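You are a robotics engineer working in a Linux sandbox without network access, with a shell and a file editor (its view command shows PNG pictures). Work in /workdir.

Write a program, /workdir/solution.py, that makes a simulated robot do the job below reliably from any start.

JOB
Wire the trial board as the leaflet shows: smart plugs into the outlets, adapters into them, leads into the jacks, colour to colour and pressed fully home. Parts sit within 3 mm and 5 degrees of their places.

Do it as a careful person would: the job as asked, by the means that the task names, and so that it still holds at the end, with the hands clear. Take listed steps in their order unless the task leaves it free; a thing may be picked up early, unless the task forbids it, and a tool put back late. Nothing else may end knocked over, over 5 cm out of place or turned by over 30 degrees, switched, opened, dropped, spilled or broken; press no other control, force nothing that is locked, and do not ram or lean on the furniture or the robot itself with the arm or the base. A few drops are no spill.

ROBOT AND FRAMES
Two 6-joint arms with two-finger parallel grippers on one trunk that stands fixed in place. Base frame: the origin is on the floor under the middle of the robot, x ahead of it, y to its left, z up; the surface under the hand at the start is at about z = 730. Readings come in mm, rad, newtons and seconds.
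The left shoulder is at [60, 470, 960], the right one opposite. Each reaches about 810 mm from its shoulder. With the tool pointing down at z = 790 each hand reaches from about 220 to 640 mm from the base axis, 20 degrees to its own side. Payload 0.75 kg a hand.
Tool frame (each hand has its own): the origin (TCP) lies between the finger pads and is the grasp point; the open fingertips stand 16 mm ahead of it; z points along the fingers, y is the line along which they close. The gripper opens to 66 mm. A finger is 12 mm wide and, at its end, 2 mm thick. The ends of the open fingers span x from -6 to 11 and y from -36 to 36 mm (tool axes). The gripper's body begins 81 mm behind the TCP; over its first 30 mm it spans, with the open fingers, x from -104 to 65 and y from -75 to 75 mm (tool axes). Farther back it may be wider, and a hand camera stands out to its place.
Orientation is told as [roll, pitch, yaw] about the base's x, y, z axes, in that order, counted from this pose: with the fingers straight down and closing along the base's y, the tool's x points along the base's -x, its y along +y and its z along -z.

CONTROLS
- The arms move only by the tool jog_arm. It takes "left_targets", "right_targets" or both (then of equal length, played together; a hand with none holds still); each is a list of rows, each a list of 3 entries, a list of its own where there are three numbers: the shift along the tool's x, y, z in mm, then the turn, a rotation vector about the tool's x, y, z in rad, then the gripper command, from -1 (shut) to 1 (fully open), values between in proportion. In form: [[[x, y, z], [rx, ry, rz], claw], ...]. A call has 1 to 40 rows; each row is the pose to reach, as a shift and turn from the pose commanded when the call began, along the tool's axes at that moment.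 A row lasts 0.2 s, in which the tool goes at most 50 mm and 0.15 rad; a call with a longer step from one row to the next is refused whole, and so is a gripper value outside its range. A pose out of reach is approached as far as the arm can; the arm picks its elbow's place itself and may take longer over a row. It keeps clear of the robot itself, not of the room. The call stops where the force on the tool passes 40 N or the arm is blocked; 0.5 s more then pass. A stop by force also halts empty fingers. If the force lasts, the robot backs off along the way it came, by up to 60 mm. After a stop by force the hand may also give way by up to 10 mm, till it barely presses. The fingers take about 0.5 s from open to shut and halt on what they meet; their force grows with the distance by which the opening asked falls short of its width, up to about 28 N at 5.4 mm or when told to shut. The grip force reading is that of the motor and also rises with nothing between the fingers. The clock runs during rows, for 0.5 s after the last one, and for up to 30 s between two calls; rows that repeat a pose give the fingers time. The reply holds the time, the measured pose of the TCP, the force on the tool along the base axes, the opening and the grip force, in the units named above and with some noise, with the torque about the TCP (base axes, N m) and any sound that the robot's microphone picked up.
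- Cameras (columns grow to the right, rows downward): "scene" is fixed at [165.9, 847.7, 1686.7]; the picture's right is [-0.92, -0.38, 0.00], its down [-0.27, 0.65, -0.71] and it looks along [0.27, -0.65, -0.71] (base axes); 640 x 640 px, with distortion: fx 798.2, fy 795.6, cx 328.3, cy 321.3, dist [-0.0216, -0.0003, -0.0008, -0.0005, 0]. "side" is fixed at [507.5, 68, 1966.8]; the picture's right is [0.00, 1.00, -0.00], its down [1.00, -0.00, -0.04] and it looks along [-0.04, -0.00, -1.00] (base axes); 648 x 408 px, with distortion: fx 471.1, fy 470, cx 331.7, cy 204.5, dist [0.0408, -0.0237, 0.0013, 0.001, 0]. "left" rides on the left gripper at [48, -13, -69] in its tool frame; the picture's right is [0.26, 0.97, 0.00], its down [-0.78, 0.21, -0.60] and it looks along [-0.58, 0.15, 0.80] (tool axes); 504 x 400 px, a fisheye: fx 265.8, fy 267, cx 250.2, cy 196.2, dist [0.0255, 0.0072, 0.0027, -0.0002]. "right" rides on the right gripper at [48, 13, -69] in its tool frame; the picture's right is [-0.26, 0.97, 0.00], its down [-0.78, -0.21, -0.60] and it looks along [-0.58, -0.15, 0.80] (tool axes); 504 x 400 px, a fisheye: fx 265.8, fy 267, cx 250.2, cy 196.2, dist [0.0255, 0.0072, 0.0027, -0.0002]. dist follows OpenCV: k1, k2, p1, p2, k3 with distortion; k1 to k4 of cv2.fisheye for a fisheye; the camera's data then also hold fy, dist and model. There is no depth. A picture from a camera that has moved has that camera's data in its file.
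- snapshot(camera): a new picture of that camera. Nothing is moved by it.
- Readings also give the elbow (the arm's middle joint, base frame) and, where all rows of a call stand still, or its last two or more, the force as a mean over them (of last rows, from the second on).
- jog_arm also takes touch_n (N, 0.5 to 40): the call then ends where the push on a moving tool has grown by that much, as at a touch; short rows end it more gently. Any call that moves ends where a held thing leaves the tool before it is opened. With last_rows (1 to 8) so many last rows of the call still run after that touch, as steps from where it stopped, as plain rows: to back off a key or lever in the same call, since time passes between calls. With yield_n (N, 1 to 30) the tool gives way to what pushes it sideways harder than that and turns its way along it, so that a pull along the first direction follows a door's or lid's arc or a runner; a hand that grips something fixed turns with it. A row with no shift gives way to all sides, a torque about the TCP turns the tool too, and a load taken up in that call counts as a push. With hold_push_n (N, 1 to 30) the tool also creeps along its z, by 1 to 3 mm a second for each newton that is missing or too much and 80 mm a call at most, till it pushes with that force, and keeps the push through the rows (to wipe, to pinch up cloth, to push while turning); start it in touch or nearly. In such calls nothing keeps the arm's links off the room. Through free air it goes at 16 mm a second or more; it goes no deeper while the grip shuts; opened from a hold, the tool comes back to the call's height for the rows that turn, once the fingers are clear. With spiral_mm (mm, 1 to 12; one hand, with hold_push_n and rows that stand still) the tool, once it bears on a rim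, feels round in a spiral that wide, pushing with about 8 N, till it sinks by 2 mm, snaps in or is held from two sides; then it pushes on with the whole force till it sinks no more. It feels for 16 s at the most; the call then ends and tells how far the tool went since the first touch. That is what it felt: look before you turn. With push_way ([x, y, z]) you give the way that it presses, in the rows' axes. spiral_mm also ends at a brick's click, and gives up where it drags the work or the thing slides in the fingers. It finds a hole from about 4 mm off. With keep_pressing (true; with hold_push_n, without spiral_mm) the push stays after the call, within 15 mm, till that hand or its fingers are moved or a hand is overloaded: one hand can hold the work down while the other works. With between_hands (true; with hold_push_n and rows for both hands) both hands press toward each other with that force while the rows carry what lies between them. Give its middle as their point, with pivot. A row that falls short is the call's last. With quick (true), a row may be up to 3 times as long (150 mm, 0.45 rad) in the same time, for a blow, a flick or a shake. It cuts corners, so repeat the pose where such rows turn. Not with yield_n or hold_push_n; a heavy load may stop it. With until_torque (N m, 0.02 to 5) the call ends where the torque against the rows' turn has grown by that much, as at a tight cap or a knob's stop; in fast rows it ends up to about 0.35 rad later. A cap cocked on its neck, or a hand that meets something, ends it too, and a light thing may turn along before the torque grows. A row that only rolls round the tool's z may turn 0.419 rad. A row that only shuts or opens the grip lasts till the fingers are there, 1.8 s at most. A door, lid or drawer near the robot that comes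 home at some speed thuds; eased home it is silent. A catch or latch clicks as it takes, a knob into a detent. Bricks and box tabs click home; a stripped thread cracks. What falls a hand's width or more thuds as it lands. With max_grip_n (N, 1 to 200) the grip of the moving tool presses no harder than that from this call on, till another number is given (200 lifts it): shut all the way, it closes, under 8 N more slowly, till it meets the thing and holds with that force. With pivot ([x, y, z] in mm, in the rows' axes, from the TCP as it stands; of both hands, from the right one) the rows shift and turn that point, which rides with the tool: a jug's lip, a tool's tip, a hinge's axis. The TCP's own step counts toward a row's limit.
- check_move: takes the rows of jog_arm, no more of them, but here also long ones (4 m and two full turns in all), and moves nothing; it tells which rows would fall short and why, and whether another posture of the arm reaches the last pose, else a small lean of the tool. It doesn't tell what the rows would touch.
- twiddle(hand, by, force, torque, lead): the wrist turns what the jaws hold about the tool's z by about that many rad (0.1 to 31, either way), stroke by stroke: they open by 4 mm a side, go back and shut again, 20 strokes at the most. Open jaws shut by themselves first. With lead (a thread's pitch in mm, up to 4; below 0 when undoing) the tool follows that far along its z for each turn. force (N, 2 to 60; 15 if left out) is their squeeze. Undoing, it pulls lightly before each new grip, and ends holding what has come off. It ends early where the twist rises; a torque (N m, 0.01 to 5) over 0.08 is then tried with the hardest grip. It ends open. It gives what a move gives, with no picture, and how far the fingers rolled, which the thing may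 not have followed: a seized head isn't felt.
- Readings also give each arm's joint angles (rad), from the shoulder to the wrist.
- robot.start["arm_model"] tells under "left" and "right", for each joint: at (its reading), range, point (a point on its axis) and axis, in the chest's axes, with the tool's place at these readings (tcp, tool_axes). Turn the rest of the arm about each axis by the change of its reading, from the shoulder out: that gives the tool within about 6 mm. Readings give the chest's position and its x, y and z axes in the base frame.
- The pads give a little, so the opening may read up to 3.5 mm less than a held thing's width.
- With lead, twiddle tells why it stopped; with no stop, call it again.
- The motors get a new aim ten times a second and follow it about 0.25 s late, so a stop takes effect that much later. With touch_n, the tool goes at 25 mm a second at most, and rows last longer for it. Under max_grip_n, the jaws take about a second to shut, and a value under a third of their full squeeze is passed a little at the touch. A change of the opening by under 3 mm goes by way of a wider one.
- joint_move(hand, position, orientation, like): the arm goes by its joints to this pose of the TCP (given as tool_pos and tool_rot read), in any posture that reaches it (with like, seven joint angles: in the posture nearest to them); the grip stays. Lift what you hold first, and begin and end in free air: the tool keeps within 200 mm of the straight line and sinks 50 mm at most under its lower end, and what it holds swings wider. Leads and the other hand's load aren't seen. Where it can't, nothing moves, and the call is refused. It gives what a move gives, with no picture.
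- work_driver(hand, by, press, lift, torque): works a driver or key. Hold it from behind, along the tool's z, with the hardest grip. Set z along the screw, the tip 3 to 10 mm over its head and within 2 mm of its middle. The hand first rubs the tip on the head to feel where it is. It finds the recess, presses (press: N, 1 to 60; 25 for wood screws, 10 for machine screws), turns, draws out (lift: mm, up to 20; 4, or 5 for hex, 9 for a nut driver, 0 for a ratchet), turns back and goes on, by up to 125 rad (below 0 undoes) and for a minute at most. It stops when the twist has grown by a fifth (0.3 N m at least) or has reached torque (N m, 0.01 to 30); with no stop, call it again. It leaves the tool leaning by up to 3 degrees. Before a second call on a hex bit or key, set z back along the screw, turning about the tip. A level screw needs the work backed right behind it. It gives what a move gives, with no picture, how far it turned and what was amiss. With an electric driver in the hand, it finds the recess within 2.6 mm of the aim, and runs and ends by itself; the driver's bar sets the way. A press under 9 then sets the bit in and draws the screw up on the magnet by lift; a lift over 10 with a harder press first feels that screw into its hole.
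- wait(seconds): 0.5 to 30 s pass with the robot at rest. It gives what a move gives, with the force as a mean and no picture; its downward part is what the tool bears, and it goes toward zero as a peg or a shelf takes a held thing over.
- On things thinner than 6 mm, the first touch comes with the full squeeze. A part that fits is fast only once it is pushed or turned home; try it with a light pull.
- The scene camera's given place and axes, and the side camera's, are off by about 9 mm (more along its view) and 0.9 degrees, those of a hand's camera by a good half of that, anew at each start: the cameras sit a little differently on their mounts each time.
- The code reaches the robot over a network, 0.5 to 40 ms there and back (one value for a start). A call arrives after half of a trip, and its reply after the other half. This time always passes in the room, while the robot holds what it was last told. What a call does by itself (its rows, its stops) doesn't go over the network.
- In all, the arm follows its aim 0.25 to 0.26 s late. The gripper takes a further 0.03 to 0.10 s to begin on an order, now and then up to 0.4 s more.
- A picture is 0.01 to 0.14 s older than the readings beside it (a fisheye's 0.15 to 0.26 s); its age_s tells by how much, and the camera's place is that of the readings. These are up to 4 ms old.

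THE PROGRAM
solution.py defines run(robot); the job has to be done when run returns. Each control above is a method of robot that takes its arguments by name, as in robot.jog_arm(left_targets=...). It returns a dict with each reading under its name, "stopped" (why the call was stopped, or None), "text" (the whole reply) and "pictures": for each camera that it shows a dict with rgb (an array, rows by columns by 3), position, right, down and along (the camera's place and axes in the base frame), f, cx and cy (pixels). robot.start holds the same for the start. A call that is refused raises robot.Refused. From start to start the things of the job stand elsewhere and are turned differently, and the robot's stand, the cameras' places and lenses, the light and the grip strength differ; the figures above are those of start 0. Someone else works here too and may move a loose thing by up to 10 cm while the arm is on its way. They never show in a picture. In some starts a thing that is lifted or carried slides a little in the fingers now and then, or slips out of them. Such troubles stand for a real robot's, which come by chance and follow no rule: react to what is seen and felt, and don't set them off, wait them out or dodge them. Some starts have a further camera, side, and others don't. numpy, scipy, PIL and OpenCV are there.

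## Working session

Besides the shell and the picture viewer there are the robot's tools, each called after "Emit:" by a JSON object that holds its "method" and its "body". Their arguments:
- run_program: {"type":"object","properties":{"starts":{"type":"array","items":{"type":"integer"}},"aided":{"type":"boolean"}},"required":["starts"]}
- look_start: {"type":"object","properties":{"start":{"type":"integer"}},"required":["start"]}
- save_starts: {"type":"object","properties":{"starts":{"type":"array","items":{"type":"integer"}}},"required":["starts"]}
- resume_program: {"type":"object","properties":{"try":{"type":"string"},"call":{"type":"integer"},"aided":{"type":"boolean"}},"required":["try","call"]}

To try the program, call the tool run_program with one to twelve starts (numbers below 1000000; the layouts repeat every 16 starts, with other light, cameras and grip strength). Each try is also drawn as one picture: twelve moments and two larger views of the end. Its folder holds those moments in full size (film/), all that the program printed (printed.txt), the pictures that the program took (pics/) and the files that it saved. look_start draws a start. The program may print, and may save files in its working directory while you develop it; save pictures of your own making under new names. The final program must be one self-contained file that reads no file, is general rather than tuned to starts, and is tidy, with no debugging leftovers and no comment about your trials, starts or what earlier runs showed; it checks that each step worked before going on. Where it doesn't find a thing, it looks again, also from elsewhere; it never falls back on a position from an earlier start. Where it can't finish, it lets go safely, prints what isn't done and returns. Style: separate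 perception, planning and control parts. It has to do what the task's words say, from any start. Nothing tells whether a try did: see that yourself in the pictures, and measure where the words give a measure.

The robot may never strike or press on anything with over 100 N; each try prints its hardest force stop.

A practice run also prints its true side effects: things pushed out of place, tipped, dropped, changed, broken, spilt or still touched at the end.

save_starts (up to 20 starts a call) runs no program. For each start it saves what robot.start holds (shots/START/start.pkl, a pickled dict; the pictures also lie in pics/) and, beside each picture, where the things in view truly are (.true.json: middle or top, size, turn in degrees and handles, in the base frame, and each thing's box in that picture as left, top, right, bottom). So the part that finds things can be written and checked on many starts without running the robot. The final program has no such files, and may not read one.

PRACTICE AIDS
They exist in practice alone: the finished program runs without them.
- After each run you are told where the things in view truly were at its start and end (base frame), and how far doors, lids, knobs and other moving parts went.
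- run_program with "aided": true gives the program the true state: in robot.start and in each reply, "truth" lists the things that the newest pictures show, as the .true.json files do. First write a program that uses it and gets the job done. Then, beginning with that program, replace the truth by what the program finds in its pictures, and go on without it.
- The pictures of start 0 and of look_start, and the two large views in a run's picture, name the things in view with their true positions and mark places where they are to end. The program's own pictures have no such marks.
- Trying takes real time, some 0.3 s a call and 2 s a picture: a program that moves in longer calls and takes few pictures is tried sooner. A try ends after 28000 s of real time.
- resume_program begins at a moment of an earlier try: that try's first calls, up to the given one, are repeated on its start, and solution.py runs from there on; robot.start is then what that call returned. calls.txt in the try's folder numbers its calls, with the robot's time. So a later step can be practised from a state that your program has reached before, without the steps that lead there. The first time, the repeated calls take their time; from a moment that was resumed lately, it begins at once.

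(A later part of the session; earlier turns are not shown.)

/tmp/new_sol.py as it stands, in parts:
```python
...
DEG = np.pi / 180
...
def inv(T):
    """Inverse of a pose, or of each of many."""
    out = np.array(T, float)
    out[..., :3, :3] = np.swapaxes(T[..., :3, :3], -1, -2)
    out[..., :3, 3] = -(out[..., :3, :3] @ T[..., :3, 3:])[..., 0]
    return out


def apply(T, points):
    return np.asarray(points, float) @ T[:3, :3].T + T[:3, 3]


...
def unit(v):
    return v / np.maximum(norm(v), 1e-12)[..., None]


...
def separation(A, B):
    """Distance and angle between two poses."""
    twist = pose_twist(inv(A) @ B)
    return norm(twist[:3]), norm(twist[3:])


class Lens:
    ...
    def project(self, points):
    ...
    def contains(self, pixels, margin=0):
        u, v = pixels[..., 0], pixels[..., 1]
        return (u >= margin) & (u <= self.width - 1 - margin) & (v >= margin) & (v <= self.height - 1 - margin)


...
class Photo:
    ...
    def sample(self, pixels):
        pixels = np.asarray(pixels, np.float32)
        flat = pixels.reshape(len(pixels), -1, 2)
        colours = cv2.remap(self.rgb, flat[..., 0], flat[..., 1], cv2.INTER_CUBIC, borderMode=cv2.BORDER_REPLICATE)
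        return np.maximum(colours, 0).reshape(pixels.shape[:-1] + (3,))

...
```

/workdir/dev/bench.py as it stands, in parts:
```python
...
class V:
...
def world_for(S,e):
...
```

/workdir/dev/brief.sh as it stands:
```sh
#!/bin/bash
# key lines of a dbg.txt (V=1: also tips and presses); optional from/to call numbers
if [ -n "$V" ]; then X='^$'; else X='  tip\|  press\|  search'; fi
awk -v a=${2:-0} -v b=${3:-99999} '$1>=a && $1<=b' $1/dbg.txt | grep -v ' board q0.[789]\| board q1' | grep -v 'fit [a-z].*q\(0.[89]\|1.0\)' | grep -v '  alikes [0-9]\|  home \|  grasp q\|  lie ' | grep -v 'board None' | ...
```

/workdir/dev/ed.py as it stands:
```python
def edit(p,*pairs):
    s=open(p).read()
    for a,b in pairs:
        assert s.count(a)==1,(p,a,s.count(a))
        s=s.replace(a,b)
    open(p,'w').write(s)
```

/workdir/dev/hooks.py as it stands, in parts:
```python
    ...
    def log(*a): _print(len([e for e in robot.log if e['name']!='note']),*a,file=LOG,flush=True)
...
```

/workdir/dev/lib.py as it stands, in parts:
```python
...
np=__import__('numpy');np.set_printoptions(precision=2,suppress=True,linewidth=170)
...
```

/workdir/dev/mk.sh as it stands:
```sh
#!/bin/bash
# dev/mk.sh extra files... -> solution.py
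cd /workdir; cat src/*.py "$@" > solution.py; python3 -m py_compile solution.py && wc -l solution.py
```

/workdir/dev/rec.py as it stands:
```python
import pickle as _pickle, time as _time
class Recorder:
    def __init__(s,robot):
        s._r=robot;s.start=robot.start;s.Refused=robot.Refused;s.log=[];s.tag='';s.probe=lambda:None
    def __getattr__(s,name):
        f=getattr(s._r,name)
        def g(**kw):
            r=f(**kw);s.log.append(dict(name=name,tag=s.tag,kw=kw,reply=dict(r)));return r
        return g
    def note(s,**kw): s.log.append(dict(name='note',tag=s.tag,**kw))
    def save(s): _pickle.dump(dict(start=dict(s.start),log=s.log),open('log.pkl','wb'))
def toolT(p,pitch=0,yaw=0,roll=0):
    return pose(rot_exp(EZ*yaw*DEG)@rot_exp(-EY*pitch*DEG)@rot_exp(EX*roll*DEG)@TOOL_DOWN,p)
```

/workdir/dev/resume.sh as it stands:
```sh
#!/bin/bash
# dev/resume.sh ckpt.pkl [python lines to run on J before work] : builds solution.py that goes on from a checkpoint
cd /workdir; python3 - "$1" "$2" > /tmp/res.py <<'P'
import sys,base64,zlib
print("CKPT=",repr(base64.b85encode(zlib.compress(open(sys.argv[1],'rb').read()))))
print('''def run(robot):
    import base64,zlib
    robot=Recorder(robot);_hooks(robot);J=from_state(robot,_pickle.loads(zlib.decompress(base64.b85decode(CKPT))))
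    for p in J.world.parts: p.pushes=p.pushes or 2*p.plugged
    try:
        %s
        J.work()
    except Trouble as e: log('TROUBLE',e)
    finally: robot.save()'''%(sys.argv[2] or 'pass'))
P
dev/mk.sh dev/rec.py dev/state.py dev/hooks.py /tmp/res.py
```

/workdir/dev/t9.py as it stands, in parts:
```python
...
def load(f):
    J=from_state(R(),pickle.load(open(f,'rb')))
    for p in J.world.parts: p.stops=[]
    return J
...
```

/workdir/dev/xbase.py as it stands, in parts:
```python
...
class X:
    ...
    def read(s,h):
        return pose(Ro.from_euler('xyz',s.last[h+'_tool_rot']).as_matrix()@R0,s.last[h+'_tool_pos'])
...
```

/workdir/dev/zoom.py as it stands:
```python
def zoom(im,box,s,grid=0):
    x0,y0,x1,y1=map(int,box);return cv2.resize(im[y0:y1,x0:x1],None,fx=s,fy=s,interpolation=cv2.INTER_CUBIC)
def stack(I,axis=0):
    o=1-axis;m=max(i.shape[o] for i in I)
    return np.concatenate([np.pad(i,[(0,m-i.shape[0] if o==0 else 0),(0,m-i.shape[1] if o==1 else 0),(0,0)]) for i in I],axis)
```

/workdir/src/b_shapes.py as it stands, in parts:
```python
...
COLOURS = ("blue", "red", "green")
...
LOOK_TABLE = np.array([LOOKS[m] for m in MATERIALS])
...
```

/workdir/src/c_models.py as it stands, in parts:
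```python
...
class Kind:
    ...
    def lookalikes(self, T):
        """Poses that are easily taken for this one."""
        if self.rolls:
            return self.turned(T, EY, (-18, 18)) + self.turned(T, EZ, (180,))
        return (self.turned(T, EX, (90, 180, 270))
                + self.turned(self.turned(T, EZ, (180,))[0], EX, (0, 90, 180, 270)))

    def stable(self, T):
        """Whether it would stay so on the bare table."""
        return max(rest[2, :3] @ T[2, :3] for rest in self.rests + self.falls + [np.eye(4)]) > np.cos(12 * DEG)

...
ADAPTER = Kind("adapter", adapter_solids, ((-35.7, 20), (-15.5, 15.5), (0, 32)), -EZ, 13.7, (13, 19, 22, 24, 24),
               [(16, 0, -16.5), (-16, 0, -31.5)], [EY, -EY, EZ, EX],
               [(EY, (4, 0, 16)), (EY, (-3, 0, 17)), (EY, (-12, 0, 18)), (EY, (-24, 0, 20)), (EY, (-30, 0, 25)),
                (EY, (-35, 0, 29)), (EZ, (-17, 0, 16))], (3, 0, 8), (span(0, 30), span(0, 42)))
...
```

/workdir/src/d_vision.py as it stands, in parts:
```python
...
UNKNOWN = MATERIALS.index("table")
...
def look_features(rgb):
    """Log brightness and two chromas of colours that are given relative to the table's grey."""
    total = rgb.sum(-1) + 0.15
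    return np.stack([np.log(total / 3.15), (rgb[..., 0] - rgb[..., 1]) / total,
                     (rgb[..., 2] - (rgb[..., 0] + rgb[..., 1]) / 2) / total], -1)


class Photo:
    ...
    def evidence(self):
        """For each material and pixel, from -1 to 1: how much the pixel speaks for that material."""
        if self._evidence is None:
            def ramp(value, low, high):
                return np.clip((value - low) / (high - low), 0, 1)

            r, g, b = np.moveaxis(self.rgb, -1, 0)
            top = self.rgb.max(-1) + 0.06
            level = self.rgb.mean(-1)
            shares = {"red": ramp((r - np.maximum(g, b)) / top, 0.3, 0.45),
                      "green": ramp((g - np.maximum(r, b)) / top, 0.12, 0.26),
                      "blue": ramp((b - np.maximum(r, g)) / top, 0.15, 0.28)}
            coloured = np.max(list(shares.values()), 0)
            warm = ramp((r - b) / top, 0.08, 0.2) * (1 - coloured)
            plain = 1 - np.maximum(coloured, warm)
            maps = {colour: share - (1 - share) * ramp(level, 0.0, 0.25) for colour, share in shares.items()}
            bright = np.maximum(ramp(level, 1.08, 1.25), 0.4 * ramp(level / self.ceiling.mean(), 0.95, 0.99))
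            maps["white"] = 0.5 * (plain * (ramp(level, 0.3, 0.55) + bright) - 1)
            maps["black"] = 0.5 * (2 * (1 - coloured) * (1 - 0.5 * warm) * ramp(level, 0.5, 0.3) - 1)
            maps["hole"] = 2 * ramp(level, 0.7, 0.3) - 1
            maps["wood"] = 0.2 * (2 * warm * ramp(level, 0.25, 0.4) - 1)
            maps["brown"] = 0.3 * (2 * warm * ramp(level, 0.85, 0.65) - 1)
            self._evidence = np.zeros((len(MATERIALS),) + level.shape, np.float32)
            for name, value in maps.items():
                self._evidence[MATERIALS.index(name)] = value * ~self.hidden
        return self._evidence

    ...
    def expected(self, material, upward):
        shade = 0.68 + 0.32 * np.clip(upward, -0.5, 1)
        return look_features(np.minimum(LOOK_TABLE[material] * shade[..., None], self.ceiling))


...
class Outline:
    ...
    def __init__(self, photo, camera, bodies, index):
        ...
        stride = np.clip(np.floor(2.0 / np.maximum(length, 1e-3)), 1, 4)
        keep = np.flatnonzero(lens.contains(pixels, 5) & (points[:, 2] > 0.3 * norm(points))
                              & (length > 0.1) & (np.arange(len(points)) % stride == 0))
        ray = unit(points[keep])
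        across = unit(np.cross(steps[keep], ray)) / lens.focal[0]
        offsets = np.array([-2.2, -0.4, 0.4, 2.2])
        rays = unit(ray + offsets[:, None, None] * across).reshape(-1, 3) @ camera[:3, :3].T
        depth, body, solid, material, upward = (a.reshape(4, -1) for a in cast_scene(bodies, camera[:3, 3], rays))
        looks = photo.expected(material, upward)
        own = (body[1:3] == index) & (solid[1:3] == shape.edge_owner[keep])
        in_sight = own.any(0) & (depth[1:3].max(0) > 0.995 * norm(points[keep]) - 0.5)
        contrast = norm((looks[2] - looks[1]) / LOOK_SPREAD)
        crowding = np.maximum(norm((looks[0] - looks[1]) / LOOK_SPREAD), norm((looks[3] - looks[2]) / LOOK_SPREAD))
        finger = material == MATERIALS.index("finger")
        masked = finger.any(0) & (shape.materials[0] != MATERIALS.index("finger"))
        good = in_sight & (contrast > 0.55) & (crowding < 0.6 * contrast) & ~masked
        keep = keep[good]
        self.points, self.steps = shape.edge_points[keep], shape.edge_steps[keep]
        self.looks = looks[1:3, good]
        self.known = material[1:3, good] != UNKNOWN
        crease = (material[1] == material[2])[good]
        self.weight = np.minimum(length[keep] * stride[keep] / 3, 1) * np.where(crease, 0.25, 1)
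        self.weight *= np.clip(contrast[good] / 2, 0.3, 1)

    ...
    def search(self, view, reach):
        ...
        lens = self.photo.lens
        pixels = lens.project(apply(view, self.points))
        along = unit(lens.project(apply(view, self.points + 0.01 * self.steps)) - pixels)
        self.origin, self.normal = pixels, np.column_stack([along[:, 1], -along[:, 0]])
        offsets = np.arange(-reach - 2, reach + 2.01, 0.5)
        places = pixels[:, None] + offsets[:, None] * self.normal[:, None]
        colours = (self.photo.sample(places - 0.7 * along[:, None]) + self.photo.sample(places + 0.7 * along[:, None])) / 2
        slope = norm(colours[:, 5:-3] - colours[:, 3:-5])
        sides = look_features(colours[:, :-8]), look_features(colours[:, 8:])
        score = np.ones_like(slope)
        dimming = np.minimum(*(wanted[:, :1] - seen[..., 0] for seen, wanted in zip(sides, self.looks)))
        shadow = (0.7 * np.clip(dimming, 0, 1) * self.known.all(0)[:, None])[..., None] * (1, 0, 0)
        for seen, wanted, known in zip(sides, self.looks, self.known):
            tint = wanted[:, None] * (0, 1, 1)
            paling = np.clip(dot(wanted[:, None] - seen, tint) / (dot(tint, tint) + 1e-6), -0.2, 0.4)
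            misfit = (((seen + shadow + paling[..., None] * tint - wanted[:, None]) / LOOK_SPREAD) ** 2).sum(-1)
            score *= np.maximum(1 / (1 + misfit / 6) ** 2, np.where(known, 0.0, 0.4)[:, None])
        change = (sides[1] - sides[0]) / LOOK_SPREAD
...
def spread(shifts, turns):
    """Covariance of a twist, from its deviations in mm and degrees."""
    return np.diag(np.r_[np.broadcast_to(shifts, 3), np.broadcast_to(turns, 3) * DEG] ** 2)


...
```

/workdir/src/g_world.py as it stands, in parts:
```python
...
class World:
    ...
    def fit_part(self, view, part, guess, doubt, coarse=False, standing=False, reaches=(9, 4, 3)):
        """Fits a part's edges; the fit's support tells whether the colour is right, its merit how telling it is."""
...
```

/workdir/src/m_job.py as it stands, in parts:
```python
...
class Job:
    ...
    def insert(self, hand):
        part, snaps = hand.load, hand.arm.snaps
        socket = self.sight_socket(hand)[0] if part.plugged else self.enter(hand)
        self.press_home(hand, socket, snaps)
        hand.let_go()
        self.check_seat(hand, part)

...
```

```bash
cd /workdir; ls runs/029_start241 | head -30; dev/brief.sh runs/029_start241 230 420 2>&1 | cut -c1-170 | head -90; cat dev/show.py; cat dev/lib.py
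```

```text
calls.txt
ckpt_128.pkl
ckpt_16.pkl
ckpt_179.pkl
ckpt_240.pkl
ckpt_408.pkl
ckpt_486.pkl
ckpt_73.pkl
dbg.txt
film
film.png
log.pkl
pics
printed.txt
solution.py
234 PUT_DOWN [297.7 -63.2 736.3] y-100 gap 12.0
240 PICK redA left at [666.3 336.3 750.9] y1 pitch 15
250 PRINT stopped in row 8 (left hand): the held thing left the tool
253 LOCATE redA
264 PICK redA left at [626.1 321.4 745.6] y-10 up[0.4 0.1 0.9] pitch 0
266 alikes FLIP 0.0>1.5 0.72 0.31u 0.89u 0.25u 0.47u 0.30u 0.82u 0.21u
266 PRINT the redA has moved
266 PICK redA left at [612.8 321.2 773.6] y-9 up[0.4 -0.1 -0.9] pitch -172*
270 fit redA q0.75 n135 sup0.22 x9 d [-0.1 -0.2 1.2] [1.1 -0.9 -0.1] z773 roll-174
274 fit redA q0.69 n110 sup0.38 x3 d [0.1 -0.5 -0.5] [1.3 1.4 0.6] z805 roll-172
275 PUT_DOWN [288.6 72.3 762.] y-100 up[0 0 -1.] gap 30.0
281 fit FAILED redA q0.02 n247 sup-0.72 x10 d [21. 44.7 9.7] [90.3 -2.9 -4.2] z752 roll-90
281 PRINT the redA is not where it was
281 LOCATE redA
297 PICK redA left at [288.3 76. 749.6] y-101 up[0.4 0 0.9] pitch 0
299 alikes FLIP 0.0>1.5 0.68 0.32u 0.82u 0.25u 0.48u 0.32u 0.48u 0.25u
299 PRINT the redA has moved
299 PICK redA left at [292.1 88.9 774.9] y-101 up[0.4 -0.1 -0.9] pitch -165*
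303 alikes FLIP 0.4>0.8 0.95u 0.36u 0.89 0.32u 0.96u 0.30 0.63u 0.47u
303 PRINT a pose is out of the left arm's reach
303 LOCATE redA
306 PICK redA left at [290.2 75.6 746.2] y-100 up[0.4 0 0.9] pitch 0
309 alikes FLIP 0.0>0.9 0.71 0.35u 0.80u 0.27u 0.54u 0.36u 0.54u 0.42u
309 PRINT the redA has moved
309 PICK redA left at [292.2 87.1 775.1] y-101 up[0.4 -0.1 -0.9] pitch -165
311 alikes FLIP 0.9>0.6 0.97u 0.45u 0.99 0.39u 0.86u 0.23u 0.77u 0.31
311 PRINT the redA has moved
311 LOCATE redA
317 PICK redA left at [289.7 74.7 747.6] y-101 up[0.4 0 0.9] pitch 0
319 fit redA q0.71 n214 sup-0.00 x10 d [-2.3 0.5 0.1] [0.6 0.9 0.8] z745 roll1
321 alikes FLIP 0.8>1.5 0.68 0.34u 0.74u 0.31u 0.58u 0.32u 0.46u 0.40u
321 fit redA q0.74 n134 sup0.20 x10 d [0.6 -0.1 30.7] [-176.9 0.4 -0.9] z775 roll-176
321 PRINT a pose is out of the left arm's reach
321 PICK redA left at [292. 88.2 774.6] y-101 up[0.4 -0.1 -0.9] pitch -158
325 alikes FLIP 0.1>1.3 0.99u 0.31u 0.99 0.31u 0.88u 0.30u 0.75u 0.25u
325 PRINT a pose is out of the left arm's reach
325 LOCATE redA
328 PICK redA left at [290.1 75. 746.4] y-100 up[0.4 0 0.9] pitch 15
331 alikes FLIP 0.0>1.5 0.58 0.22u 0.74u 0.18u 0.52u 0.28u 0.75u 0.16u
331 fit redA q0.75 n161 sup0.36 x10 d [-17.3 -0.1 31.7] [0.3 179.5 0.1] z768 roll179
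331 PRINT the redA has moved
331 PICK redA left at [294.3 103.1 768.3] y80 up[-0.4 0 -0.9] pitch 128*
334 alikes FLIP 1.5>0.4 0.80u 0.17u 0.72u 0.23u 0.90u 0.08u 0.91 0.31u
334 PRINT the redA has moved
334 LOCATE redA
340 PICK redA left at [289.2 76. 747.] y-101 up[0.4 0 0.9] pitch 15
342 alikes FLIP 0.0>1.5 0.59 0.22u 0.76u 0.29u 0.53u 0.34u 0.76u 0.25u
342 fit redA q0.76 n159 sup0.35 x10 d [-16.1 0.8 32.] [1. -180 -0.5] z769 roll179
342 PRINT the redA has moved
342 PICK redA left at [294.7 103.2 768.7] y80 up[-0.4 0 -0.9] pitch 128*
345 alikes FLIP 1.5>0.5 0.80u 0.18u 0.73u 0.08u 0.91u 0.17u 0.93 0.36u
345 PRINT the redA has moved
345 LOCATE redA
348 PICK redA left at [289.9 75.4 746.3] y-100 up[0.4 0 0.9] pitch 15
351 alikes FLIP 0.0>1.5 0.59 0.23u 0.76u 0.27u 0.54u 0.29u 0.77u 0.22u
351 fit redA q0.77 n159 sup0.37 x10 d [-16.3 0.5 31.5] [1.1 178.7 1.5] z769 roll178
351 PRINT the redA has moved
351 PICK redA left at [294.7 102.4 768.5] y79 up[-0.4 0 -0.9] pitch 128*
354 alikes FLIP 1.5>0.5 0.81u 0.25u 0.73u 0.16u 0.52u 0.17u 0.93 0.38u
354 PRINT the redA has moved
354 LOCATE redA
360 PICK redA left at [289.6 75.4 747.2] y-101 up[0.4 0 0.9] pitch 15
362 alikes FLIP 0.0>1.5 0.58 0.22u 0.75u 0.19u 0.52u 0.27u 0.76u 0.23u
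362 fit redA q0.76 n159 sup0.35 x10 d [-16.9 0.2 32.] [1.1 -179.7 -0.5] z768 roll179
362 PRINT the redA has moved
362 PICK redA left at [294.7 103.4 768.4] y80 up[-0.4 0 -0.9] pitch 128*
365 alikes FLIP 1.5>0.5 0.81u 0.19u 0.72u 0.24u 0.90u 0.10u 0.92 0.31u
365 PRINT the redA has moved
365 LOCATE redA
368 PICK redA left at [289.3 75. 746.7] y-100 up[0.4 0 0.9] pitch 15
371 alikes FLIP 0.0>1.5 0.57 0.22u 0.74u 0.27u 0.51u 0.22u 0.74u 0.12u
371 fit redA q0.74 n165 sup0.30 x10 d [-1.3 1.3 31.5] [-179.1 0.9 -1.1] z774 roll-178
371 PRINT the redA has moved
371 PICK redA left at [292.6 88.2 774.5] y-101 up[0.4 0 -0.9] pitch -180*
373 fit redA q0.78 n135 sup0.14 x9 d [0.9 1.2 -1.1] [2.4 -0.6 -0.2] z775 roll-176
380 fit redA q0.69 n117 sup0.24 x3 d [-0.5 -0.6 -0.4] [1.6 0 0.8] z799 roll-174
380 PUT_DOWN [288.6 72.3 762.] y-100 up[0 0 -1.] gap 30.8
382 fit redA q0.74 n114 sup0.25 x2 d [-0.1 0 -0.1] [0.6 0.6 -0.1] z784 roll-180
386 fit FAILED redA q0.71 n200 sup0.45 x10 d [-16.6 1. 21.6] [1.8 -157.2 0.3] z740 roll-0
386 PRINT the redA is not where it was
386 LOCATE redA
392 PICK redA left at [286. 73.5 747.1] y-102 up[0.4 0 0.9] pitch 15
394 alikes FLIP 0.0>1.5 0.54 0.23u 0.72u 0.19u 0.52u 0.16u 0.72u 0.27u
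394 fit redA q0.72 n160 sup0.31 x10 d [-16.6 0.7 30.8] [0.9 -179.1 -0.6] z767 roll179
394 PRINT the redA has moved
394 PICK redA left at [292.1 101. 766.8] y78 up[-0.4 0 -0.9] pitch 128*
397 fit redA q0.79 n208 sup0.82 x9 d [-3.1 -0.2 -0.7] [0 3.1 -1.1] z769 roll179
400 alikes FLIP 0.1>1.1 0.75u 0.15u 0.69u 0.13u 0.80u 0.09u 0.79 0.14u
400 fit redA q0.79 n182 sup0.89 x9 d [-18.1 -0.5 28.5] [4.7 176.2 -0.4] z747 roll-0
400 PRINT a pose is out of the left arm's reach
# dev/show.py run cols scale callnumbers... : pictures with fitted dots
exec(open('/workdir/dev/lib.py').read())
L=pickle.load(open(sys.argv[1]+'/log.pkl','rb'));cols=int(sys.argv[2]);sc=float(sys.argv[3]);want=list(map(int,sys.argv[4:]));n=0;ims={}
for e in L['log']:
    if e['name']!='note':
        n+=1
        if e['name']=='snapshot' and n in want:
            ims[n]=cv2.resize(cv2.cvtColor(np.ascontiguousarray(e['reply']['pictures'][e['kw']['camera']]['rgb']),cv2.COLOR_RGB2BGR),None,fx=sc,fy=sc,interpolation=cv2.INTER_CUBIC);cv2.putText(ims[n],str(n),(25,15),0,.5,(0,0,255),2)
    elif 'dots' in e and n in ims and not os.environ.get('BARE'):
        for x,y,t in e['dots']: cv2.circle(ims[n],(int(((x+.5)*sc-.5)*8),int(((y+.5)*sc-.5)*8)),6,(0,255,255) if t>.25 else (255,0,255),-1,cv2.LINE_AA,3)
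I=list(ims.values());cv2.imwrite('/workdir/v/a.png',stack([stack(I[i:i+cols],1) for i in range(0,len(I),cols)]))
import sys,pickle,glob,json,time,os
np=__import__('numpy');np.set_printoptions(precision=2,suppress=True,linewidth=170)
for f in sorted(glob.glob('/workdir/src/*.py')): exec(compile(open(f).read(),f,'exec'))
exec(open('/workdir/dev/zoom.py').read())
def overlay(pic,items,s=2,box=None):
    """items: (outline, view)"""
    im=cv2.cvtColor(np.ascontiguousarray(pic['rgb']),cv2.COLOR_RGB2BGR)
    box=box or (0,0,im.shape[1],im.shape[0])
    z=zoom(im,box,s,grid=0)
    for o,view in items:
        if not len(o): continue
        o.search(view,4);g,t=o.match(np.zeros(len(o)),1.5)
        for p,tt in zip(o.origin,t):
            q=(p-box[:2]+.5)*s-.5
            cv2.circle(z,(int(round(q[0]*8)),int(round(q[1]*8))),8,(0,255,255) if tt>.25 else (255,0,255),-1,cv2.LINE_AA,3)
    return z
class FakeRobot:
    def __init__(s,L): s.start=L['start']
def truth_of(L):
    T={}
    def add(t):
        t=t['things'] if isinstance(t,dict) and 'things' in t else t
        for x in t: T[x['name']]=x
    add(L['start'].get('truth',[]))
    for e in L['log']:
        if 'reply' in e: add(e['reply'].get('truth',[]))
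    return T
def pics_of(L):
    last=L['start']
    for e in L['log']:
        if e['name']=='snapshot':
            h=e['kw']['camera']
            if h in HANDS: yield h,e['reply']['pictures'][h],last[h+'_finger_gap'],e
        elif 'reply' in e and 'left_finger_gap' in e['reply']: last=e['reply']
```

```bash
cd /workdir; python3 dev/show.py runs/029_start241 3 1.1 266 299 331 264 297 328 2>&1 | tail -3
```

```text
(no output)
```

View /workdir/v/a.png

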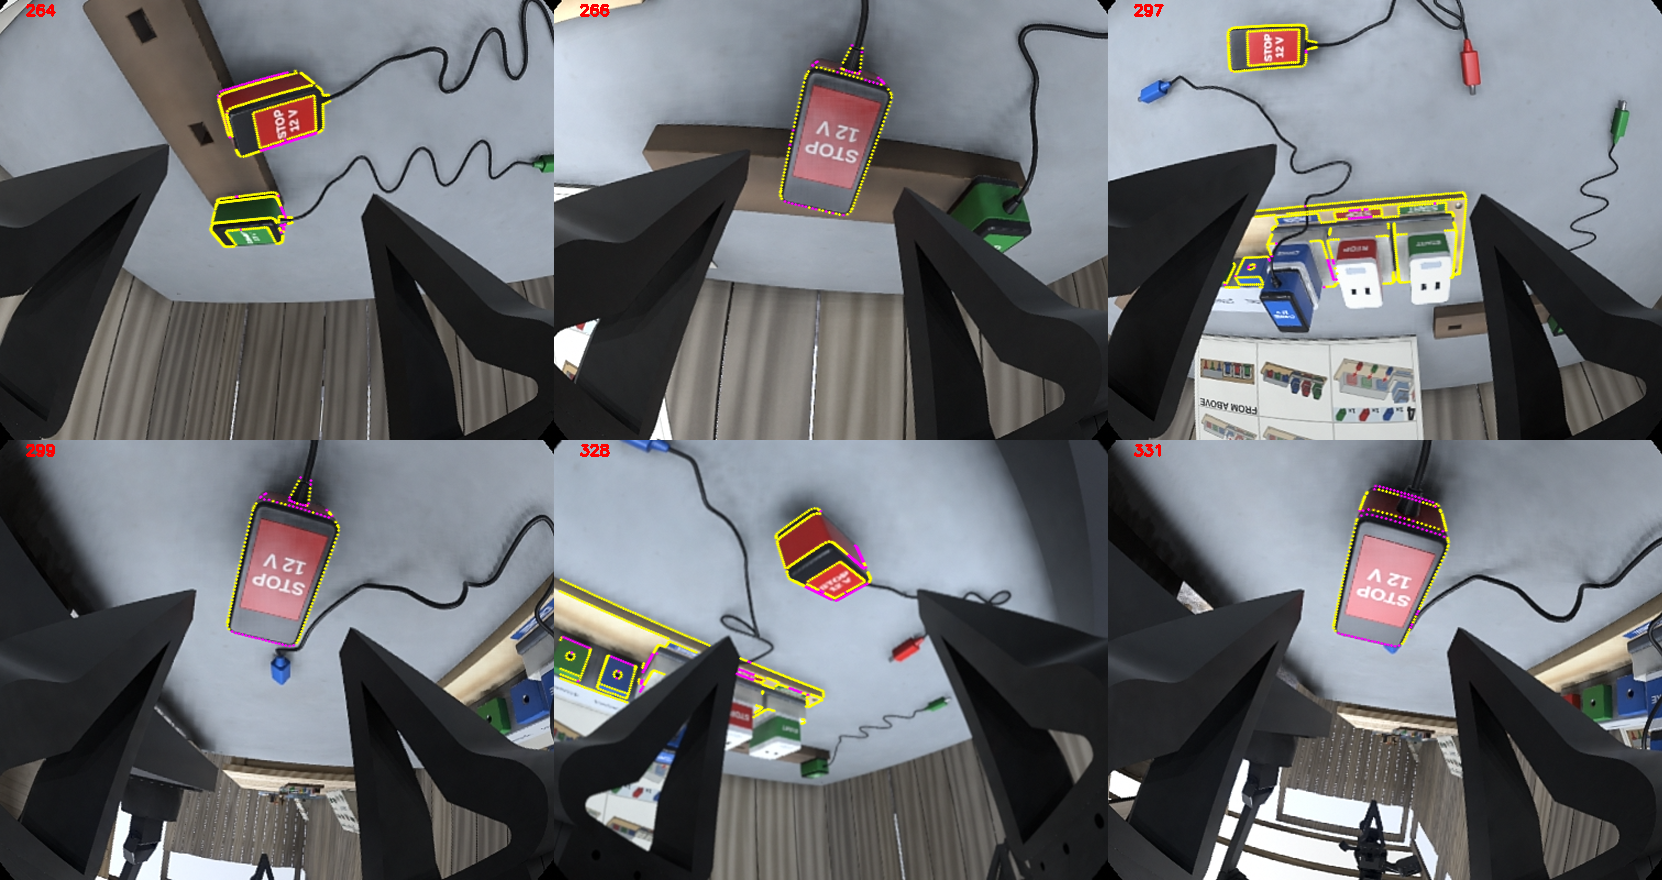

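```bash
cd /workdir; cat > dev/s1.py <<'E'
exec(open('dev/bench.py').read())
B=pickle.load(open('/tmp/bench.pkl','rb'))
rows=[]
for S,e in B:
    if 'adapter' not in e['fit']: continue
    W,part=world_for(S,e);v=V(S,e)
    T=e['camera']@e['view']
    if T[2,2]<.5: continue
    view=e['view']
    lab=np.array([(x,y,32.) for x in (-27,-24,2,4.5) for y in (-10,-5,0,5,10)]);blk=np.array([(x,y,32.) for x in (10,13,16) for y in (-9,-3,3,9)])
    cam=inv(view)[:3,3]
    if unit(cam-(0,0,32))[2]<.3: continue
    def col(P):
        px=v.photo.lens.project(apply(view,P));ok=v.photo.lens.contains(px,2)
        if ok.sum()<6: return None
        px=px[ok];ok=~v.photo.hidden[px[:,1].astype(int),px[:,0].astype(int)]
        return np.median(v.photo.sample(px[ok]),0) if ok.sum()>5 else None
    a,b=col(lab),col(blk)
    if a is None or b is None: continue
    rows.append((part.colour,S['run'][-3:],S['n'],e['q'],a,b))
for c in COLOURS:
    R=sorted([r for r in rows if r[0]==c],key=lambda r:-r[5].mean())
    print(c,len(R))
    for r in R[:12]+R[12::max(1,len(R)//8)]: print('  ',r[1],r[2],'%.2f'%r[3],r[4],r[5])
E
timeout 500 python3 dev/s1.py 2>&1 | tail -80
```

```text
blue 45
   134 187 0.91 [0.53 0.73 1.16] [0.55 0.55 0.56]
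   135 9 0.82 [0.42 0.58 0.92] [0.45 0.49 0.59]
   133 189 0.96 [0.4  0.56 0.94] [0.49 0.48 0.46]
   103 9 0.83 [0.4  0.57 0.91] [0.42 0.44 0.55]
   119 9 0.81 [0.4  0.58 0.94] [0.4  0.44 0.54]
   225 205 0.96 [0.41 0.56 0.89] [0.44 0.43 0.42]
   134 246 0.97 [0.39 0.47 0.7 ] [0.44 0.43 0.42]
   118 266 0.95 [0.38 0.47 0.73] [0.45 0.43 0.4 ]
   134 242 0.96 [0.39 0.47 0.71] [0.44 0.42 0.41]
   118 258 0.97 [0.4  0.49 0.73] [0.43 0.41 0.39]
   103 243 0.97 [0.37 0.46 0.71] [0.42 0.41 0.39]
   115 9 0.84 [0.4  0.57 0.92] [0.35 0.37 0.51]
   203 210 0.93 [0.4  0.66 1.21] [0.4  0.4  0.41]
   102 9 0.83 [0.35 0.58 1.  ] [0.31 0.33 0.47]
   106 9 0.97 [0.39 0.62 1.05] [0.29 0.3  0.4 ]
   136 179 0.90 [0.27 0.38 0.65] [0.3  0.3  0.29]
   193 164 0.98 [0.28 0.48 0.9 ] [0.28 0.27 0.27]
   104 196 0.99 [0.26 0.45 0.84] [0.27 0.26 0.25]
   111 231 0.98 [0.22 0.32 0.56] [0.24 0.23 0.24]
red 85
   121 399 0.64 [1.46 0.86 0.86] [0.92 0.92 0.94]
   121 372 0.65 [1.42 0.81 0.81] [0.88 0.89 0.91]
   121 413 0.83 [1.45 0.52 0.5 ] [0.69 0.69 0.69]
   121 419 0.90 [1.21 0.32 0.3 ] [0.58 0.58 0.58]
   241 297 0.99 [1.33 0.44 0.42] [0.52 0.52 0.54]
   114 9 0.73 [1.13 0.38 0.35] [0.63 0.45 0.45]
   241 262 0.96 [1.4  0.45 0.43] [0.5  0.5  0.51]
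   121 567 0.66 [1.14 0.28 0.25] [0.93 0.28 0.24]
   121 379 0.60 [1.11 0.31 0.29] [0.85 0.29 0.28]
   121 368 0.66 [1.16 0.33 0.31] [0.84 0.29 0.29]
   121 403 0.70 [1.13 0.3  0.28] [0.86 0.27 0.27]
   121 377 0.69 [1.13 0.31 0.29] [0.86 0.28 0.26]
   121 409 0.54 [1.12 0.31 0.28] [0.83 0.28 0.27]
   121 13 0.83 [1.15 0.36 0.33] [0.54 0.33 0.32]
   121 395 0.54 [1.08 0.33 0.32] [0.32 0.32 0.33]
   202 237 0.95 [0.75 0.25 0.22] [0.3  0.28 0.27]
   121 475 0.67 [0.86 0.27 0.27] [0.28 0.27 0.28]
   114 321 0.99 [1.07 0.27 0.24] [0.26 0.26 0.27]
   133 217 0.98 [0.94 0.24 0.2 ] [0.26 0.25 0.24]
   177 251 0.96 [0.72 0.2  0.17] [0.23 0.22 0.21]
green 53
   122 407 0.56 [0.38 0.58 0.4 ] [1.03 1.04 1.04]
   103 364 0.50 [0.39 0.63 0.4 ] [0.99 0.99 1.01]
   116 459 0.82 [0.73 1.11 0.78] [0.66 0.67 0.7 ]
   108 481 0.76 [0.48 0.84 0.49] [0.38 0.37 0.38]
   121 539 0.96 [0.52 1.05 0.55] [0.33 0.33 0.33]
   108 484 0.77 [0.39 0.69 0.4 ] [0.33 0.32 0.32]
   110 477 0.90 [0.31 0.54 0.31] [0.33 0.31 0.3 ]
   116 504 0.98 [0.34 0.54 0.32] [0.32 0.31 0.3 ]
   110 436 0.96 [0.32 0.55 0.31] [0.32 0.31 0.29]
   110 443 0.97 [0.4  0.81 0.43] [0.3  0.3  0.31]
   110 459 0.96 [0.31 0.54 0.31] [0.32 0.3  0.29]
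   138 367 0.95 [0.38 0.78 0.4 ] [0.3  0.29 0.3 ]
   129 319 0.98 [0.39 0.79 0.42] [0.29 0.29 0.29]
   100 593 0.93 [0.36 0.72 0.37] [0.28 0.27 0.27]
   129 284 0.95 [0.38 0.8  0.41] [0.26 0.25 0.25]
   241 445 0.99 [0.25 0.45 0.24] [0.24 0.23 0.23]
   137 321 0.97 [0.27 0.51 0.27] [0.24 0.23 0.22]
   133 297 0.97 [0.26 0.48 0.25] [0.23 0.22 0.21]
   106 492 0.91 [0.26 0.55 0.28] [0.22 0.21 0.2 ]
```

```bash
cd /workdir; cat > dev/s2.py <<'E'
# dev/s2.py tag : refits the benchmark sample, with look-alikes for unheld adapters
exec(open('dev/bench.py').read())
B=pickle.load(open('/tmp/bench.pkl','rb'));out=[]
for i,(S,e) in enumerate(B):
    W,part=world_for(S,e);v=V(S,e);T=e['camera']@e['view'];k=part.kind
    f=W.fit_part(v,part,T,spread(2,2),False,e.get('standing',False));r=None
    if k is ADAPTER and not e['held'] and i%2==0:
        R=[W.fit_part(v,part,g,spread(3,4),True) for g in k.lookalikes(f.pose)]
        r=max(R,key=lambda f:f.rank);r=(r.quality,r.rank,r.support,k.stable(r.pose))
    out.append(dict(run=S['run'][-12:],n=S['n'],name=e['fit'],held=e['held'],q=f.quality,sup=f.support,rank=f.rank,T=f.pose,stable=k.stable(f.pose),r=r))
pickle.dump(out,open('/tmp/s2_%s.pkl'%sys.argv[1],'wb'))
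E
(time timeout 550 python3 dev/s2.py old) 2>&1 | tail -5 &
sleep 20
python3 - <<'E'
import sys;sys.path.insert(0,'dev')
from ed import edit
edit('src/d_vision.py',
('''            top = self.rgb.max(-1) + 0.06
            level = self.rgb.mean(-1)
            shares = {"red": ramp((r - np.maximum(g, b)) / top, 0.3, 0.45),
                      "green": ramp((g - np.maximum(r, b)) / top, 0.12, 0.26),
                      "blue": ramp((b - np.maximum(r, g)) / top, 0.15, 0.28)}
''','''            top = self.rgb.max(-1) + 0.06
            matt = np.minimum(top, 1.1)  # whatever is brighter than that is sheen, which adds no colour
            level = self.rgb.mean(-1)
            shares = {"red": ramp((r - np.maximum(g, b)) / matt, 0.3, 0.45),
                      "green": ramp((g - np.maximum(r, b)) / matt, 0.12, 0.26),
                      "blue": ramp((b - np.maximum(r, g)) / matt, 0.15, 0.28)}
'''),
('''        return look_features(np.minimum(LOOK_TABLE[material] * shade[..., None], self.ceiling))
''','''        return np.minimum(LOOK_TABLE[material] * shade[..., None], self.ceiling)
'''),
('''        looks = photo.expected(material, upward)
''','''        colours = photo.expected(material, upward)
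        looks = look_features(colours)
'''),
('''        self.looks = looks[1:3, good]
        self.known = material[1:3, good] != UNKNOWN
''','''        self.looks, self.whiteness = looks[1:3, good], colours[1:3, good].min(-1)
        self.known = material[1:3, good] != UNKNOWN
        self.printed = ((body[1] == body[2]) & (np.abs(upward[1] - upward[2]) < 0.01))[good]  # within one face
'''),
('''        sides = look_features(colours[:, :-8]), look_features(colours[:, 8:])
''','''        sides = np.array([colours[:, :-8], colours[:, 8:]])
        sheen = np.clip((sides.min(-1) - self.whiteness[..., None]).min(0) - 0.1, 0, 0.7) * self.printed[:, None]
        sides = look_features(sides - sheen[..., None])
'''))
E
(time timeout 550 python3 dev/s2.py new) 2>&1 | tail -5; wait
```

```text
real	5m3.475s
user	5m22.386s
sys	0m0.486s

real	5m11.645s
user	5m31.941s
sys	0m0.721s
```

```bash
cd /workdir; cat > dev/s3.py <<'E'
exec(open('dev/lib.py').read())
A,B=(pickle.load(open('/tmp/s2_%s.pkl'%t,'rb')) for t in sys.argv[1:3])
for key in ('smart','adapter','barrel'):
    P=[(a,b) for a,b in zip(A,B) if key in a['name']]
    d=np.array([separation(a['T'],b['T']) for a,b in P]);dq=np.array([b['q']-a['q'] for a,b in P]);ds=np.array([b['sup']-a['sup'] for a,b in P])
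    print(key,len(P),'dpos',np.percentile(d[:,0],[50,90,99,100]),'dang',np.percentile(d[:,1]/DEG,[50,90,99,100]),'dq',np.percentile(dq,[0,10,50,90,100]),'dsup',np.percentile(ds,[0,10,50,90,100]))
def m(a): return np.log(max(a['rank'],.01))+a['stable']-np.log(max(a['r'][1],.01))-a['r'][3]
for a,b in zip(A,B):
    if a['r'] and (abs(m(a)-m(b))>.5 or m(b)<-.2): print(a['run'],a['n'],a['name'][:7],'up%.1f'%a['T'][2,2],'q %.2f>%.2f sup %.2f>%.2f rival %.2f>%.2f margin %.1f>%.1f'%(a['q'],b['q'],a['sup'],b['sup'],a['r'][0],b['r'][0],m(a),m(b)))
E
python3 dev/s3.py old new
```

```text
smart 66 dpos [0.   0.03 0.04 0.05] dang [0.01 0.04 0.1  0.15] dq [-0.   -0.    0.    0.    0.01] dsup [-0.   -0.    0.    0.02  0.18]
adapter 460 dpos [0.03 0.21 0.97 1.6 ] dang [0.04 0.36 1.51 4.5 ] dq [-0.07 -0.    0.    0.08  0.2 ] dsup [-0.05 -0.    0.    0.05  0.35]
barrel 56 dpos [0.   0.01 0.04 0.05] dang [0.   0.03 0.05 0.05] dq [-0.   -0.    0.    0.    0.01] dsup [-0.   -0.    0.    0.    0.07]
019_start100 484 green a up-0.0 q 0.80>0.80 sup 0.89>0.89 rival 0.85>0.83 margin -0.4>-0.2
019_start103 364 green a up0.9 q 0.55>0.55 sup 0.38>0.44 rival 0.80>0.80 margin -3.2>-3.2
019_start107 476 green a up0.9 q 0.57>0.57 sup 0.63>0.67 rival 0.83>0.83 margin -3.0>-3.0
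019_start108 256 blue ad up0.1 q 0.69>0.72 sup 0.88>0.88 rival 0.62>0.73 margin 2.2>1.1
019_start108 311 blue ad up-0.0 q 0.74>0.81 sup 0.85>0.87 rival 0.78>0.86 margin -0.3>-0.3
019_start108 536 green a up-0.0 q 0.60>0.67 sup 0.76>0.82 rival 0.59>0.71 margin 0.4>-0.3
019_start108 548 green a up-0.0 q 0.60>0.77 sup 0.82>0.82 rival 0.52>0.67 margin 3.3>1.2
019_start108 554 green a up-0.0 q 0.59>0.77 sup 0.82>0.81 rival 0.53>0.67 margin 1.7>1.2
019_start108 566 green a up-0.0 q 0.60>0.76 sup 0.81>0.81 rival 0.52>0.69 margin 2.2>1.0
019_start108 578 green a up-0.0 q 0.58>0.76 sup 0.83>0.82 rival 0.51>0.80 margin 3.2>-0.3
019_start108 590 green a up-0.0 q 0.58>0.72 sup 0.83>0.81 rival 0.52>0.75 margin 2.0>-0.1
019_start108 602 green a up-0.0 q 0.60>0.77 sup 0.81>0.81 rival 0.50>0.64 margin 6.0>1.6
019_start108 614 green a up-0.0 q 0.58>0.77 sup 0.83>0.83 rival 0.51>0.66 margin 2.3>1.2
019_start108 632 green a up-0.0 q 0.58>0.75 sup 0.82>0.81 rival 0.52>0.64 margin 2.6>1.2
019_start108 656 green a up-0.0 q 0.59>0.77 sup 0.82>0.83 rival 0.53>0.82 margin 1.7>-0.2
019_start108 668 green a up-0.0 q 0.59>0.78 sup 0.83>0.83 rival 0.52>0.74 margin 1.9>0.6
019_start113 384 green a up0.9 q 0.59>0.59 sup 0.61>0.64 rival 0.73>0.73 margin -0.6>-0.6
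020_start111 180 blue ad up-1.0 q 0.94>0.94 sup 0.69>0.69 rival 0.98>0.98 margin -0.5>-0.5
020_start119 9 blue ad up1.0 q 0.76>0.77 sup 0.69>0.67 rival 0.83>0.84 margin -0.4>-0.4
020_start121 205 blue ad up-0.0 q 0.64>0.72 sup 0.82>0.85 rival 0.66>0.77 margin -0.2>-0.3
020_start121 375 red ada up-0.9 q 0.73>0.74 sup 0.59>0.59 rival 0.70>0.79 margin 0.3>-1.9
020_start121 379 red ada up0.9 q 0.60>0.61 sup 0.57>0.61 rival 0.89>0.91 margin -4.0>-4.0
020_start121 387 red ada up-0.9 q 0.73>0.73 sup 0.58>0.58 rival 0.72>0.81 margin 0.1>-2.1
020_start121 392 red ada up-0.6 q 0.78>0.78 sup 0.86>0.86 rival 0.81>0.81 margin -0.3>-0.3
020_start121 399 red ada up0.9 q 0.63>0.83 sup 0.36>0.71 rival 0.76>0.76 margin -0.0>1.9
020_start121 403 red ada up0.9 q 0.70>0.71 sup 0.61>0.66 rival 0.91>0.91 margin -2.9>-2.9
020_start121 409 red ada up0.9 q 0.54>0.56 sup 0.57>0.62 rival 0.90>0.91 margin -5.3>-4.9
020_start121 443 red ada up0.9 q 0.64>0.66 sup 0.70>0.74 rival 0.84>0.86 margin -0.9>-0.8
020_start121 510 red ada up0.9 q 0.66>0.68 sup 0.69>0.71 rival 0.84>0.78 margin -0.7>-0.2
020_start121 521 red ada up0.8 q 0.69>0.69 sup 0.70>0.75 rival 0.90>0.86 margin -0.7>-0.3
020_start121 556 red ada up0.9 q 0.66>0.68 sup 0.69>0.71 rival 0.85>0.79 margin -0.8>-0.2
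020_start121 567 red ada up0.9 q 0.66>0.66 sup 0.67>0.71 rival 0.92>0.92 margin -3.4>-3.4
020_start121 575 red ada up0.8 q 0.51>0.52 sup 0.54>0.58 rival 0.52>0.54 margin -1.5>-1.3
020_start122 169 blue ad up-0.4 q 0.55>0.73 sup 0.61>0.87 rival 0.56>0.81 margin -0.4>-0.6
020_start122 188 blue ad up0.0 q 0.72>0.81 sup 0.52>0.87 rival 0.66>0.89 margin 0.7>-0.6
020_start122 198 blue ad up-0.0 q 0.76>0.77 sup 0.88>0.88 rival 0.90>0.83 margin -0.9>-0.5
020_start122 230 blue ad up-0.0 q 0.73>0.82 sup 0.46>0.79 rival 0.87>0.87 margin -0.1>0.8
020_start122 407 green a up0.9 q 0.52>0.52 sup 0.63>0.66 rival 0.66>0.64 margin -1.8>-1.2
020_start122 586 blue ad up1.0 q 0.84>0.89 sup 0.54>0.55 rival 0.69>0.84 margin 2.5>1.1
020_start126 383 green a up0.2 q 0.51>0.51 sup 0.51>0.52 rival 0.91>0.91 margin -6.9>-6.7
021_start134 204 blue ad up-0.0 q 0.86>0.89 sup 0.72>0.72 rival 0.93>0.95 margin -1.7>-1.5
021_start134 212 blue ad up-0.4 q 0.74>0.74 sup 0.71>0.71 rival 0.98>0.98 margin -3.0>-3.0
029_start241 301 red ada up-0.9 q 0.98>0.98 sup 0.40>0.40 rival 0.92>0.99 margin -1.1>-1.5
029_start241 314 red ada up0.3 q 0.40>0.40 sup 0.48>0.48 rival 0.23>0.55 margin 0.0>-4.3
029_start241 519 red ada up-0.9 q 0.77>0.77 sup 0.18>0.18 rival 0.59>0.64 margin 1.7>0.6
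029_start241 529 red ada up-1.0 q 0.60>0.60 sup 0.42>0.42 rival 0.84>0.70 margin -2.9>-0.8
029_start241 588 red ada up-0.9 q 0.76>0.76 sup 0.57>0.57 rival 0.85>0.85 margin -1.9>-1.9
029_start241 626 red ada up-0.6 q 0.43>0.43 sup 0.45>0.45 rival 0.64>0.64 margin -6.3>-6.3
029_start241 641 red ada up-0.9 q 0.77>0.77 sup 0.17>0.17 rival 0.56>0.82 margin 2.3>-2.3
```

```bash
cd /workdir; cat dev/state.py | head -60; dev/brief.sh runs/029_start241 400 425 2>&1 | cut -c1-150; dev/resume.sh runs/029_start241/ckpt_408.pkl "p=J.world.part(ADAPTER,'red');p.lose();p.failed_grasps=[]"
```

```text
def get_state(J,start):
    import copy
    def plain(o,skip=()): return {k:v for k,v in o.__dict__.items() if k not in skip and (isinstance(v,(np.ndarray,float,int,bool,list,type(None),np.generic)) and k not in('load',))}
    C=J.world.calibration
    s=dict(start);s['pictures']={h:{**start['pictures'][h],'rgb':np.zeros((1,1,3),np.uint8)} for h in HANDS};s.pop('truth',None)
    return copy.deepcopy(dict(start=s,cal=plain(C),errors={h:C.arms[h].errors for h in HANDS},parts=[plain(p) for p in J.world.parts],
        hands={h:dict(hand=plain(H),arm=plain(H.arm),eye=plain(H.eye),load=H.load and J.world.parts.index(H.load)) for h,H in J.hands.items()}))
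def from_state(robot,S):
    robot.start=S['start'];J=Job(robot);C=J.world.calibration;C.__dict__.update(S['cal'])
    for p,d in zip(J.world.parts,S['parts']): p.__dict__.update(d)
    for h,H in J.hands.items():
        d=S['hands'][h];C.arms[h].errors=S['errors'][h];H.__dict__.update(d['hand']);H.arm.__dict__.update(d['arm']);H.eye.__dict__.update(d['eye']);H.load=None if d['load'] is None else J.world.parts[d['load']]
    return J
400 alikes FLIP 0.1>1.1 0.75u 0.15u 0.69u 0.13u 0.80u 0.09u 0.79 0.14u
400 fit redA q0.79 n182 sup0.89 x9 d [-18.1 -0.5 28.5] [4.7 176.2 -0.4] z747 roll-0
400 PRINT a pose is out of the left arm's reach
400 LOCATE redA
406 PICK redA left at [286.3 74.3 746.7] y-102 up[0.4 0 0.9] pitch 15
408 alikes FLIP 0.0>1.5 0.55 0.21u 0.72u 0.28u 0.51u 0.33u 0.72u 0.22u
408 fit redA q0.72 n156 sup0.27 x10 d [-16.5 0.8 30.5] [-0.7 179.8 0.4] z767 roll179
408 PRINT the redA has moved
408 LOCATE greenA
412 PICK greenA left at [667. 420 752.2] y0 pitch 15
423 INSERT greenA left gap 30.2 grasp [0.2 -15.4 -0.8]
2499 solution.py
```

Emit:
{"method": "resume_program", "body": {"try": "029_start241", "call": 408}}

```text
start 241: the program ran to its end; ended at 1278 s after 251 calls; force stops 1, the hardest at 40 N; side effects: none; picture: runs/030_start241/film.png
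truly, at the start (base frame, mm): green smart plug middle [597.0, -281.0, 762.0], turned -59.0 degrees; red smart plug middle [634.0, -341.0, 762.0], turned -59.0 degrees; blue smart plug middle [561.0, -221.0, 762.0], turned -59.0 degrees; green adapter middle [660.0, 411.0, 760.0], turned -90.0 degrees; red adapter middle [660.0, 326.0, 760.0], turned -90.0 degrees; blue adapter middle [660.0, 241.0, 760.0], turned -90.0 degrees; green barrel plug middle [377.0, 412.0, 736.0], turned -90.0 degrees; red barrel plug middle [377.0, 327.0, 736.0], turned -90.0 degrees; blue barrel plug middle [376.0, 242.0, 736.0], turned -90.0 degrees; red adapter lead middle [510.0, 327.0, 736.0]; blue adapter lead middle [531.0, 288.0, 736.0]; green adapter lead middle [512.0, 411.0, 735.0]; adapter holder middle [673.0, 326.0, 740.0], turned -90.0 degrees; smart plug holder middle [601.0, -279.0, 740.0], turned -59.0 degrees
truly, at the end (base frame, mm): green smart plug middle [500.0, 195.0, 781.0], turned -90.0 degrees; red smart plug middle [500.0, 130.0, 781.0], turned -90.0 degrees; blue smart plug middle [500.0, 65.0, 781.0], turned -90.0 degrees; green adapter middle [492.0, 195.0, 816.0], turned -90.0 degrees; red adapter middle [492.0, 130.0, 816.0], turned -90.0 degrees; blue adapter middle [492.0, 65.0, 816.0], turned -90.0 degrees; green barrel plug middle [486.0, -44.0, 771.0], turned 90.0 degrees; red barrel plug middle [486.0, -94.0, 772.0], turned 67.0 degrees; blue barrel plug middle [486.0, 6.0, 772.0], turned -40.0 degrees; green adapter lead middle [415.0, 74.0, 767.0]; red adapter lead middle [423.0, 9.0, 792.0]; blue adapter lead middle [419.0, 52.0, 759.0]; adapter holder middle [673.0, 326.0, 740.0], turned -90.0 degrees; leaflet middle [811.0, -25.0,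 863.0], turned -90.0 degrees; smart plug holder middle [601.0, -279.0, 740.0], turned -59.0 degrees
```

```bash
cd /workdir; dev/brief.sh runs/030_start241 2>&1 | cut -c1-150 | head -50; cat runs/030_start241/printed.txt
```

```text
0 LOCATE redA
6 PICK redA left at [286.3 74.5 746.8] y-102 up[0.4 0 0.9] pitch 0
15 fit FAILED redA q0.82 n203 sup-0.26 x2 d [0 -0.1 0.5] [0.2 -0.6 -0.7] z771 roll2
15 grasp FAILED
15 PRINT the redA is not to be seen in the hand
16 LAY_ASIDE 
21 LOCATE redA
35 PICK redA left at [285.9 77.5 746.9] y-104 up[0.4 0 0.9] pitch 15
37 fit redA q0.79 n262 sup0.53 x9 d [-0.8 2.2 -1.] [0.9 1. 0.7] z745 roll2
43 INSERT redA left gap 30.0 grasp [0 -15. -0.2]
63 SEAT redA [0 -0.2 0.6] [-0.2 -0.5 -0.1] seated snapped
63 LOCATE redB
65 PICK redB left at [353.5 231.8 736.1] y84 up[0 0.3 1.] pitch 8*
74 PUT_DOWN [297.7 26.8 736.3] y-100 gap 12.0
80 LOCATE greenA
84 PICK greenA left at [668.4 417.8 752.7] y0 pitch 15
95 INSERT greenA left gap 29.9 grasp [-0.4 -15.3 -0.5]
119 SEAT greenA [0.5 -0.3 0.5] [-0.1 -0.3 -0.2] seated snapped
119 LOCATE blueB
122 PICK blueB left at [290.9 -63.3 735.6] y-98 up[0 -0.1 1.] pitch 23
132 INSERT blueB left gap 11.7 grasp [0.5 -19.6 0.2]
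140 SLID q0.91 [1.3 0.9 0.5] [0.2 -7.6 0.7]
140 PRINT a pose is out of the left arm's reach
144 SEAT blueB [-6.4 0 -0.3] [-0.9 -7. 0.6] NOT SEATED NO SNAP
144 PICK blueB left at [493.6 13.1 771.] y2 up[0.1 0 1.] pitch 30
152 INSERT blueB left gap 11.9 grasp [-0.3 -30.5 0.1]
163 SEAT blueB [0.1 0.4 -0.4] [-0.2 -0.6 0.7] seated snapped
163 PICK redB right at [285.2 23.6 739.1] y-104 pitch -15*
173 PUT_DOWN [302.3 -63.2 736.3] y-80 gap 11.6
179 PICK redB right at [292.4 -57.2 736.9] y-111 pitch 14
188 INSERT redB right gap 11.9 grasp [0.1 -13.2 -0.3]
201 SEAT redB [-0.9 0 0.] [1.1 -0.4 -0.3] seated snapped
201 LOCATE greenB
204 PICK greenB left at [351.2 395.6 740.8] y101 up[0 0.7 0.7] pitch 15*
213 PUT_DOWN [332.3 -63.2 736.3] y-80 gap 11.7
219 PICK greenB right at [330.9 -48. 739.6] y-99 up[0 0.1 1.] pitch 15
229 INSERT greenB right gap 11.6 grasp [-0.1 -13.4 0.]
242 PRINT stopped in row 5 (right hand): 40 N 
245 SEAT greenB [-1.6 -0.3 0.2] [1.1 0 -1.1] seated snapped
245 INSPECT 
```

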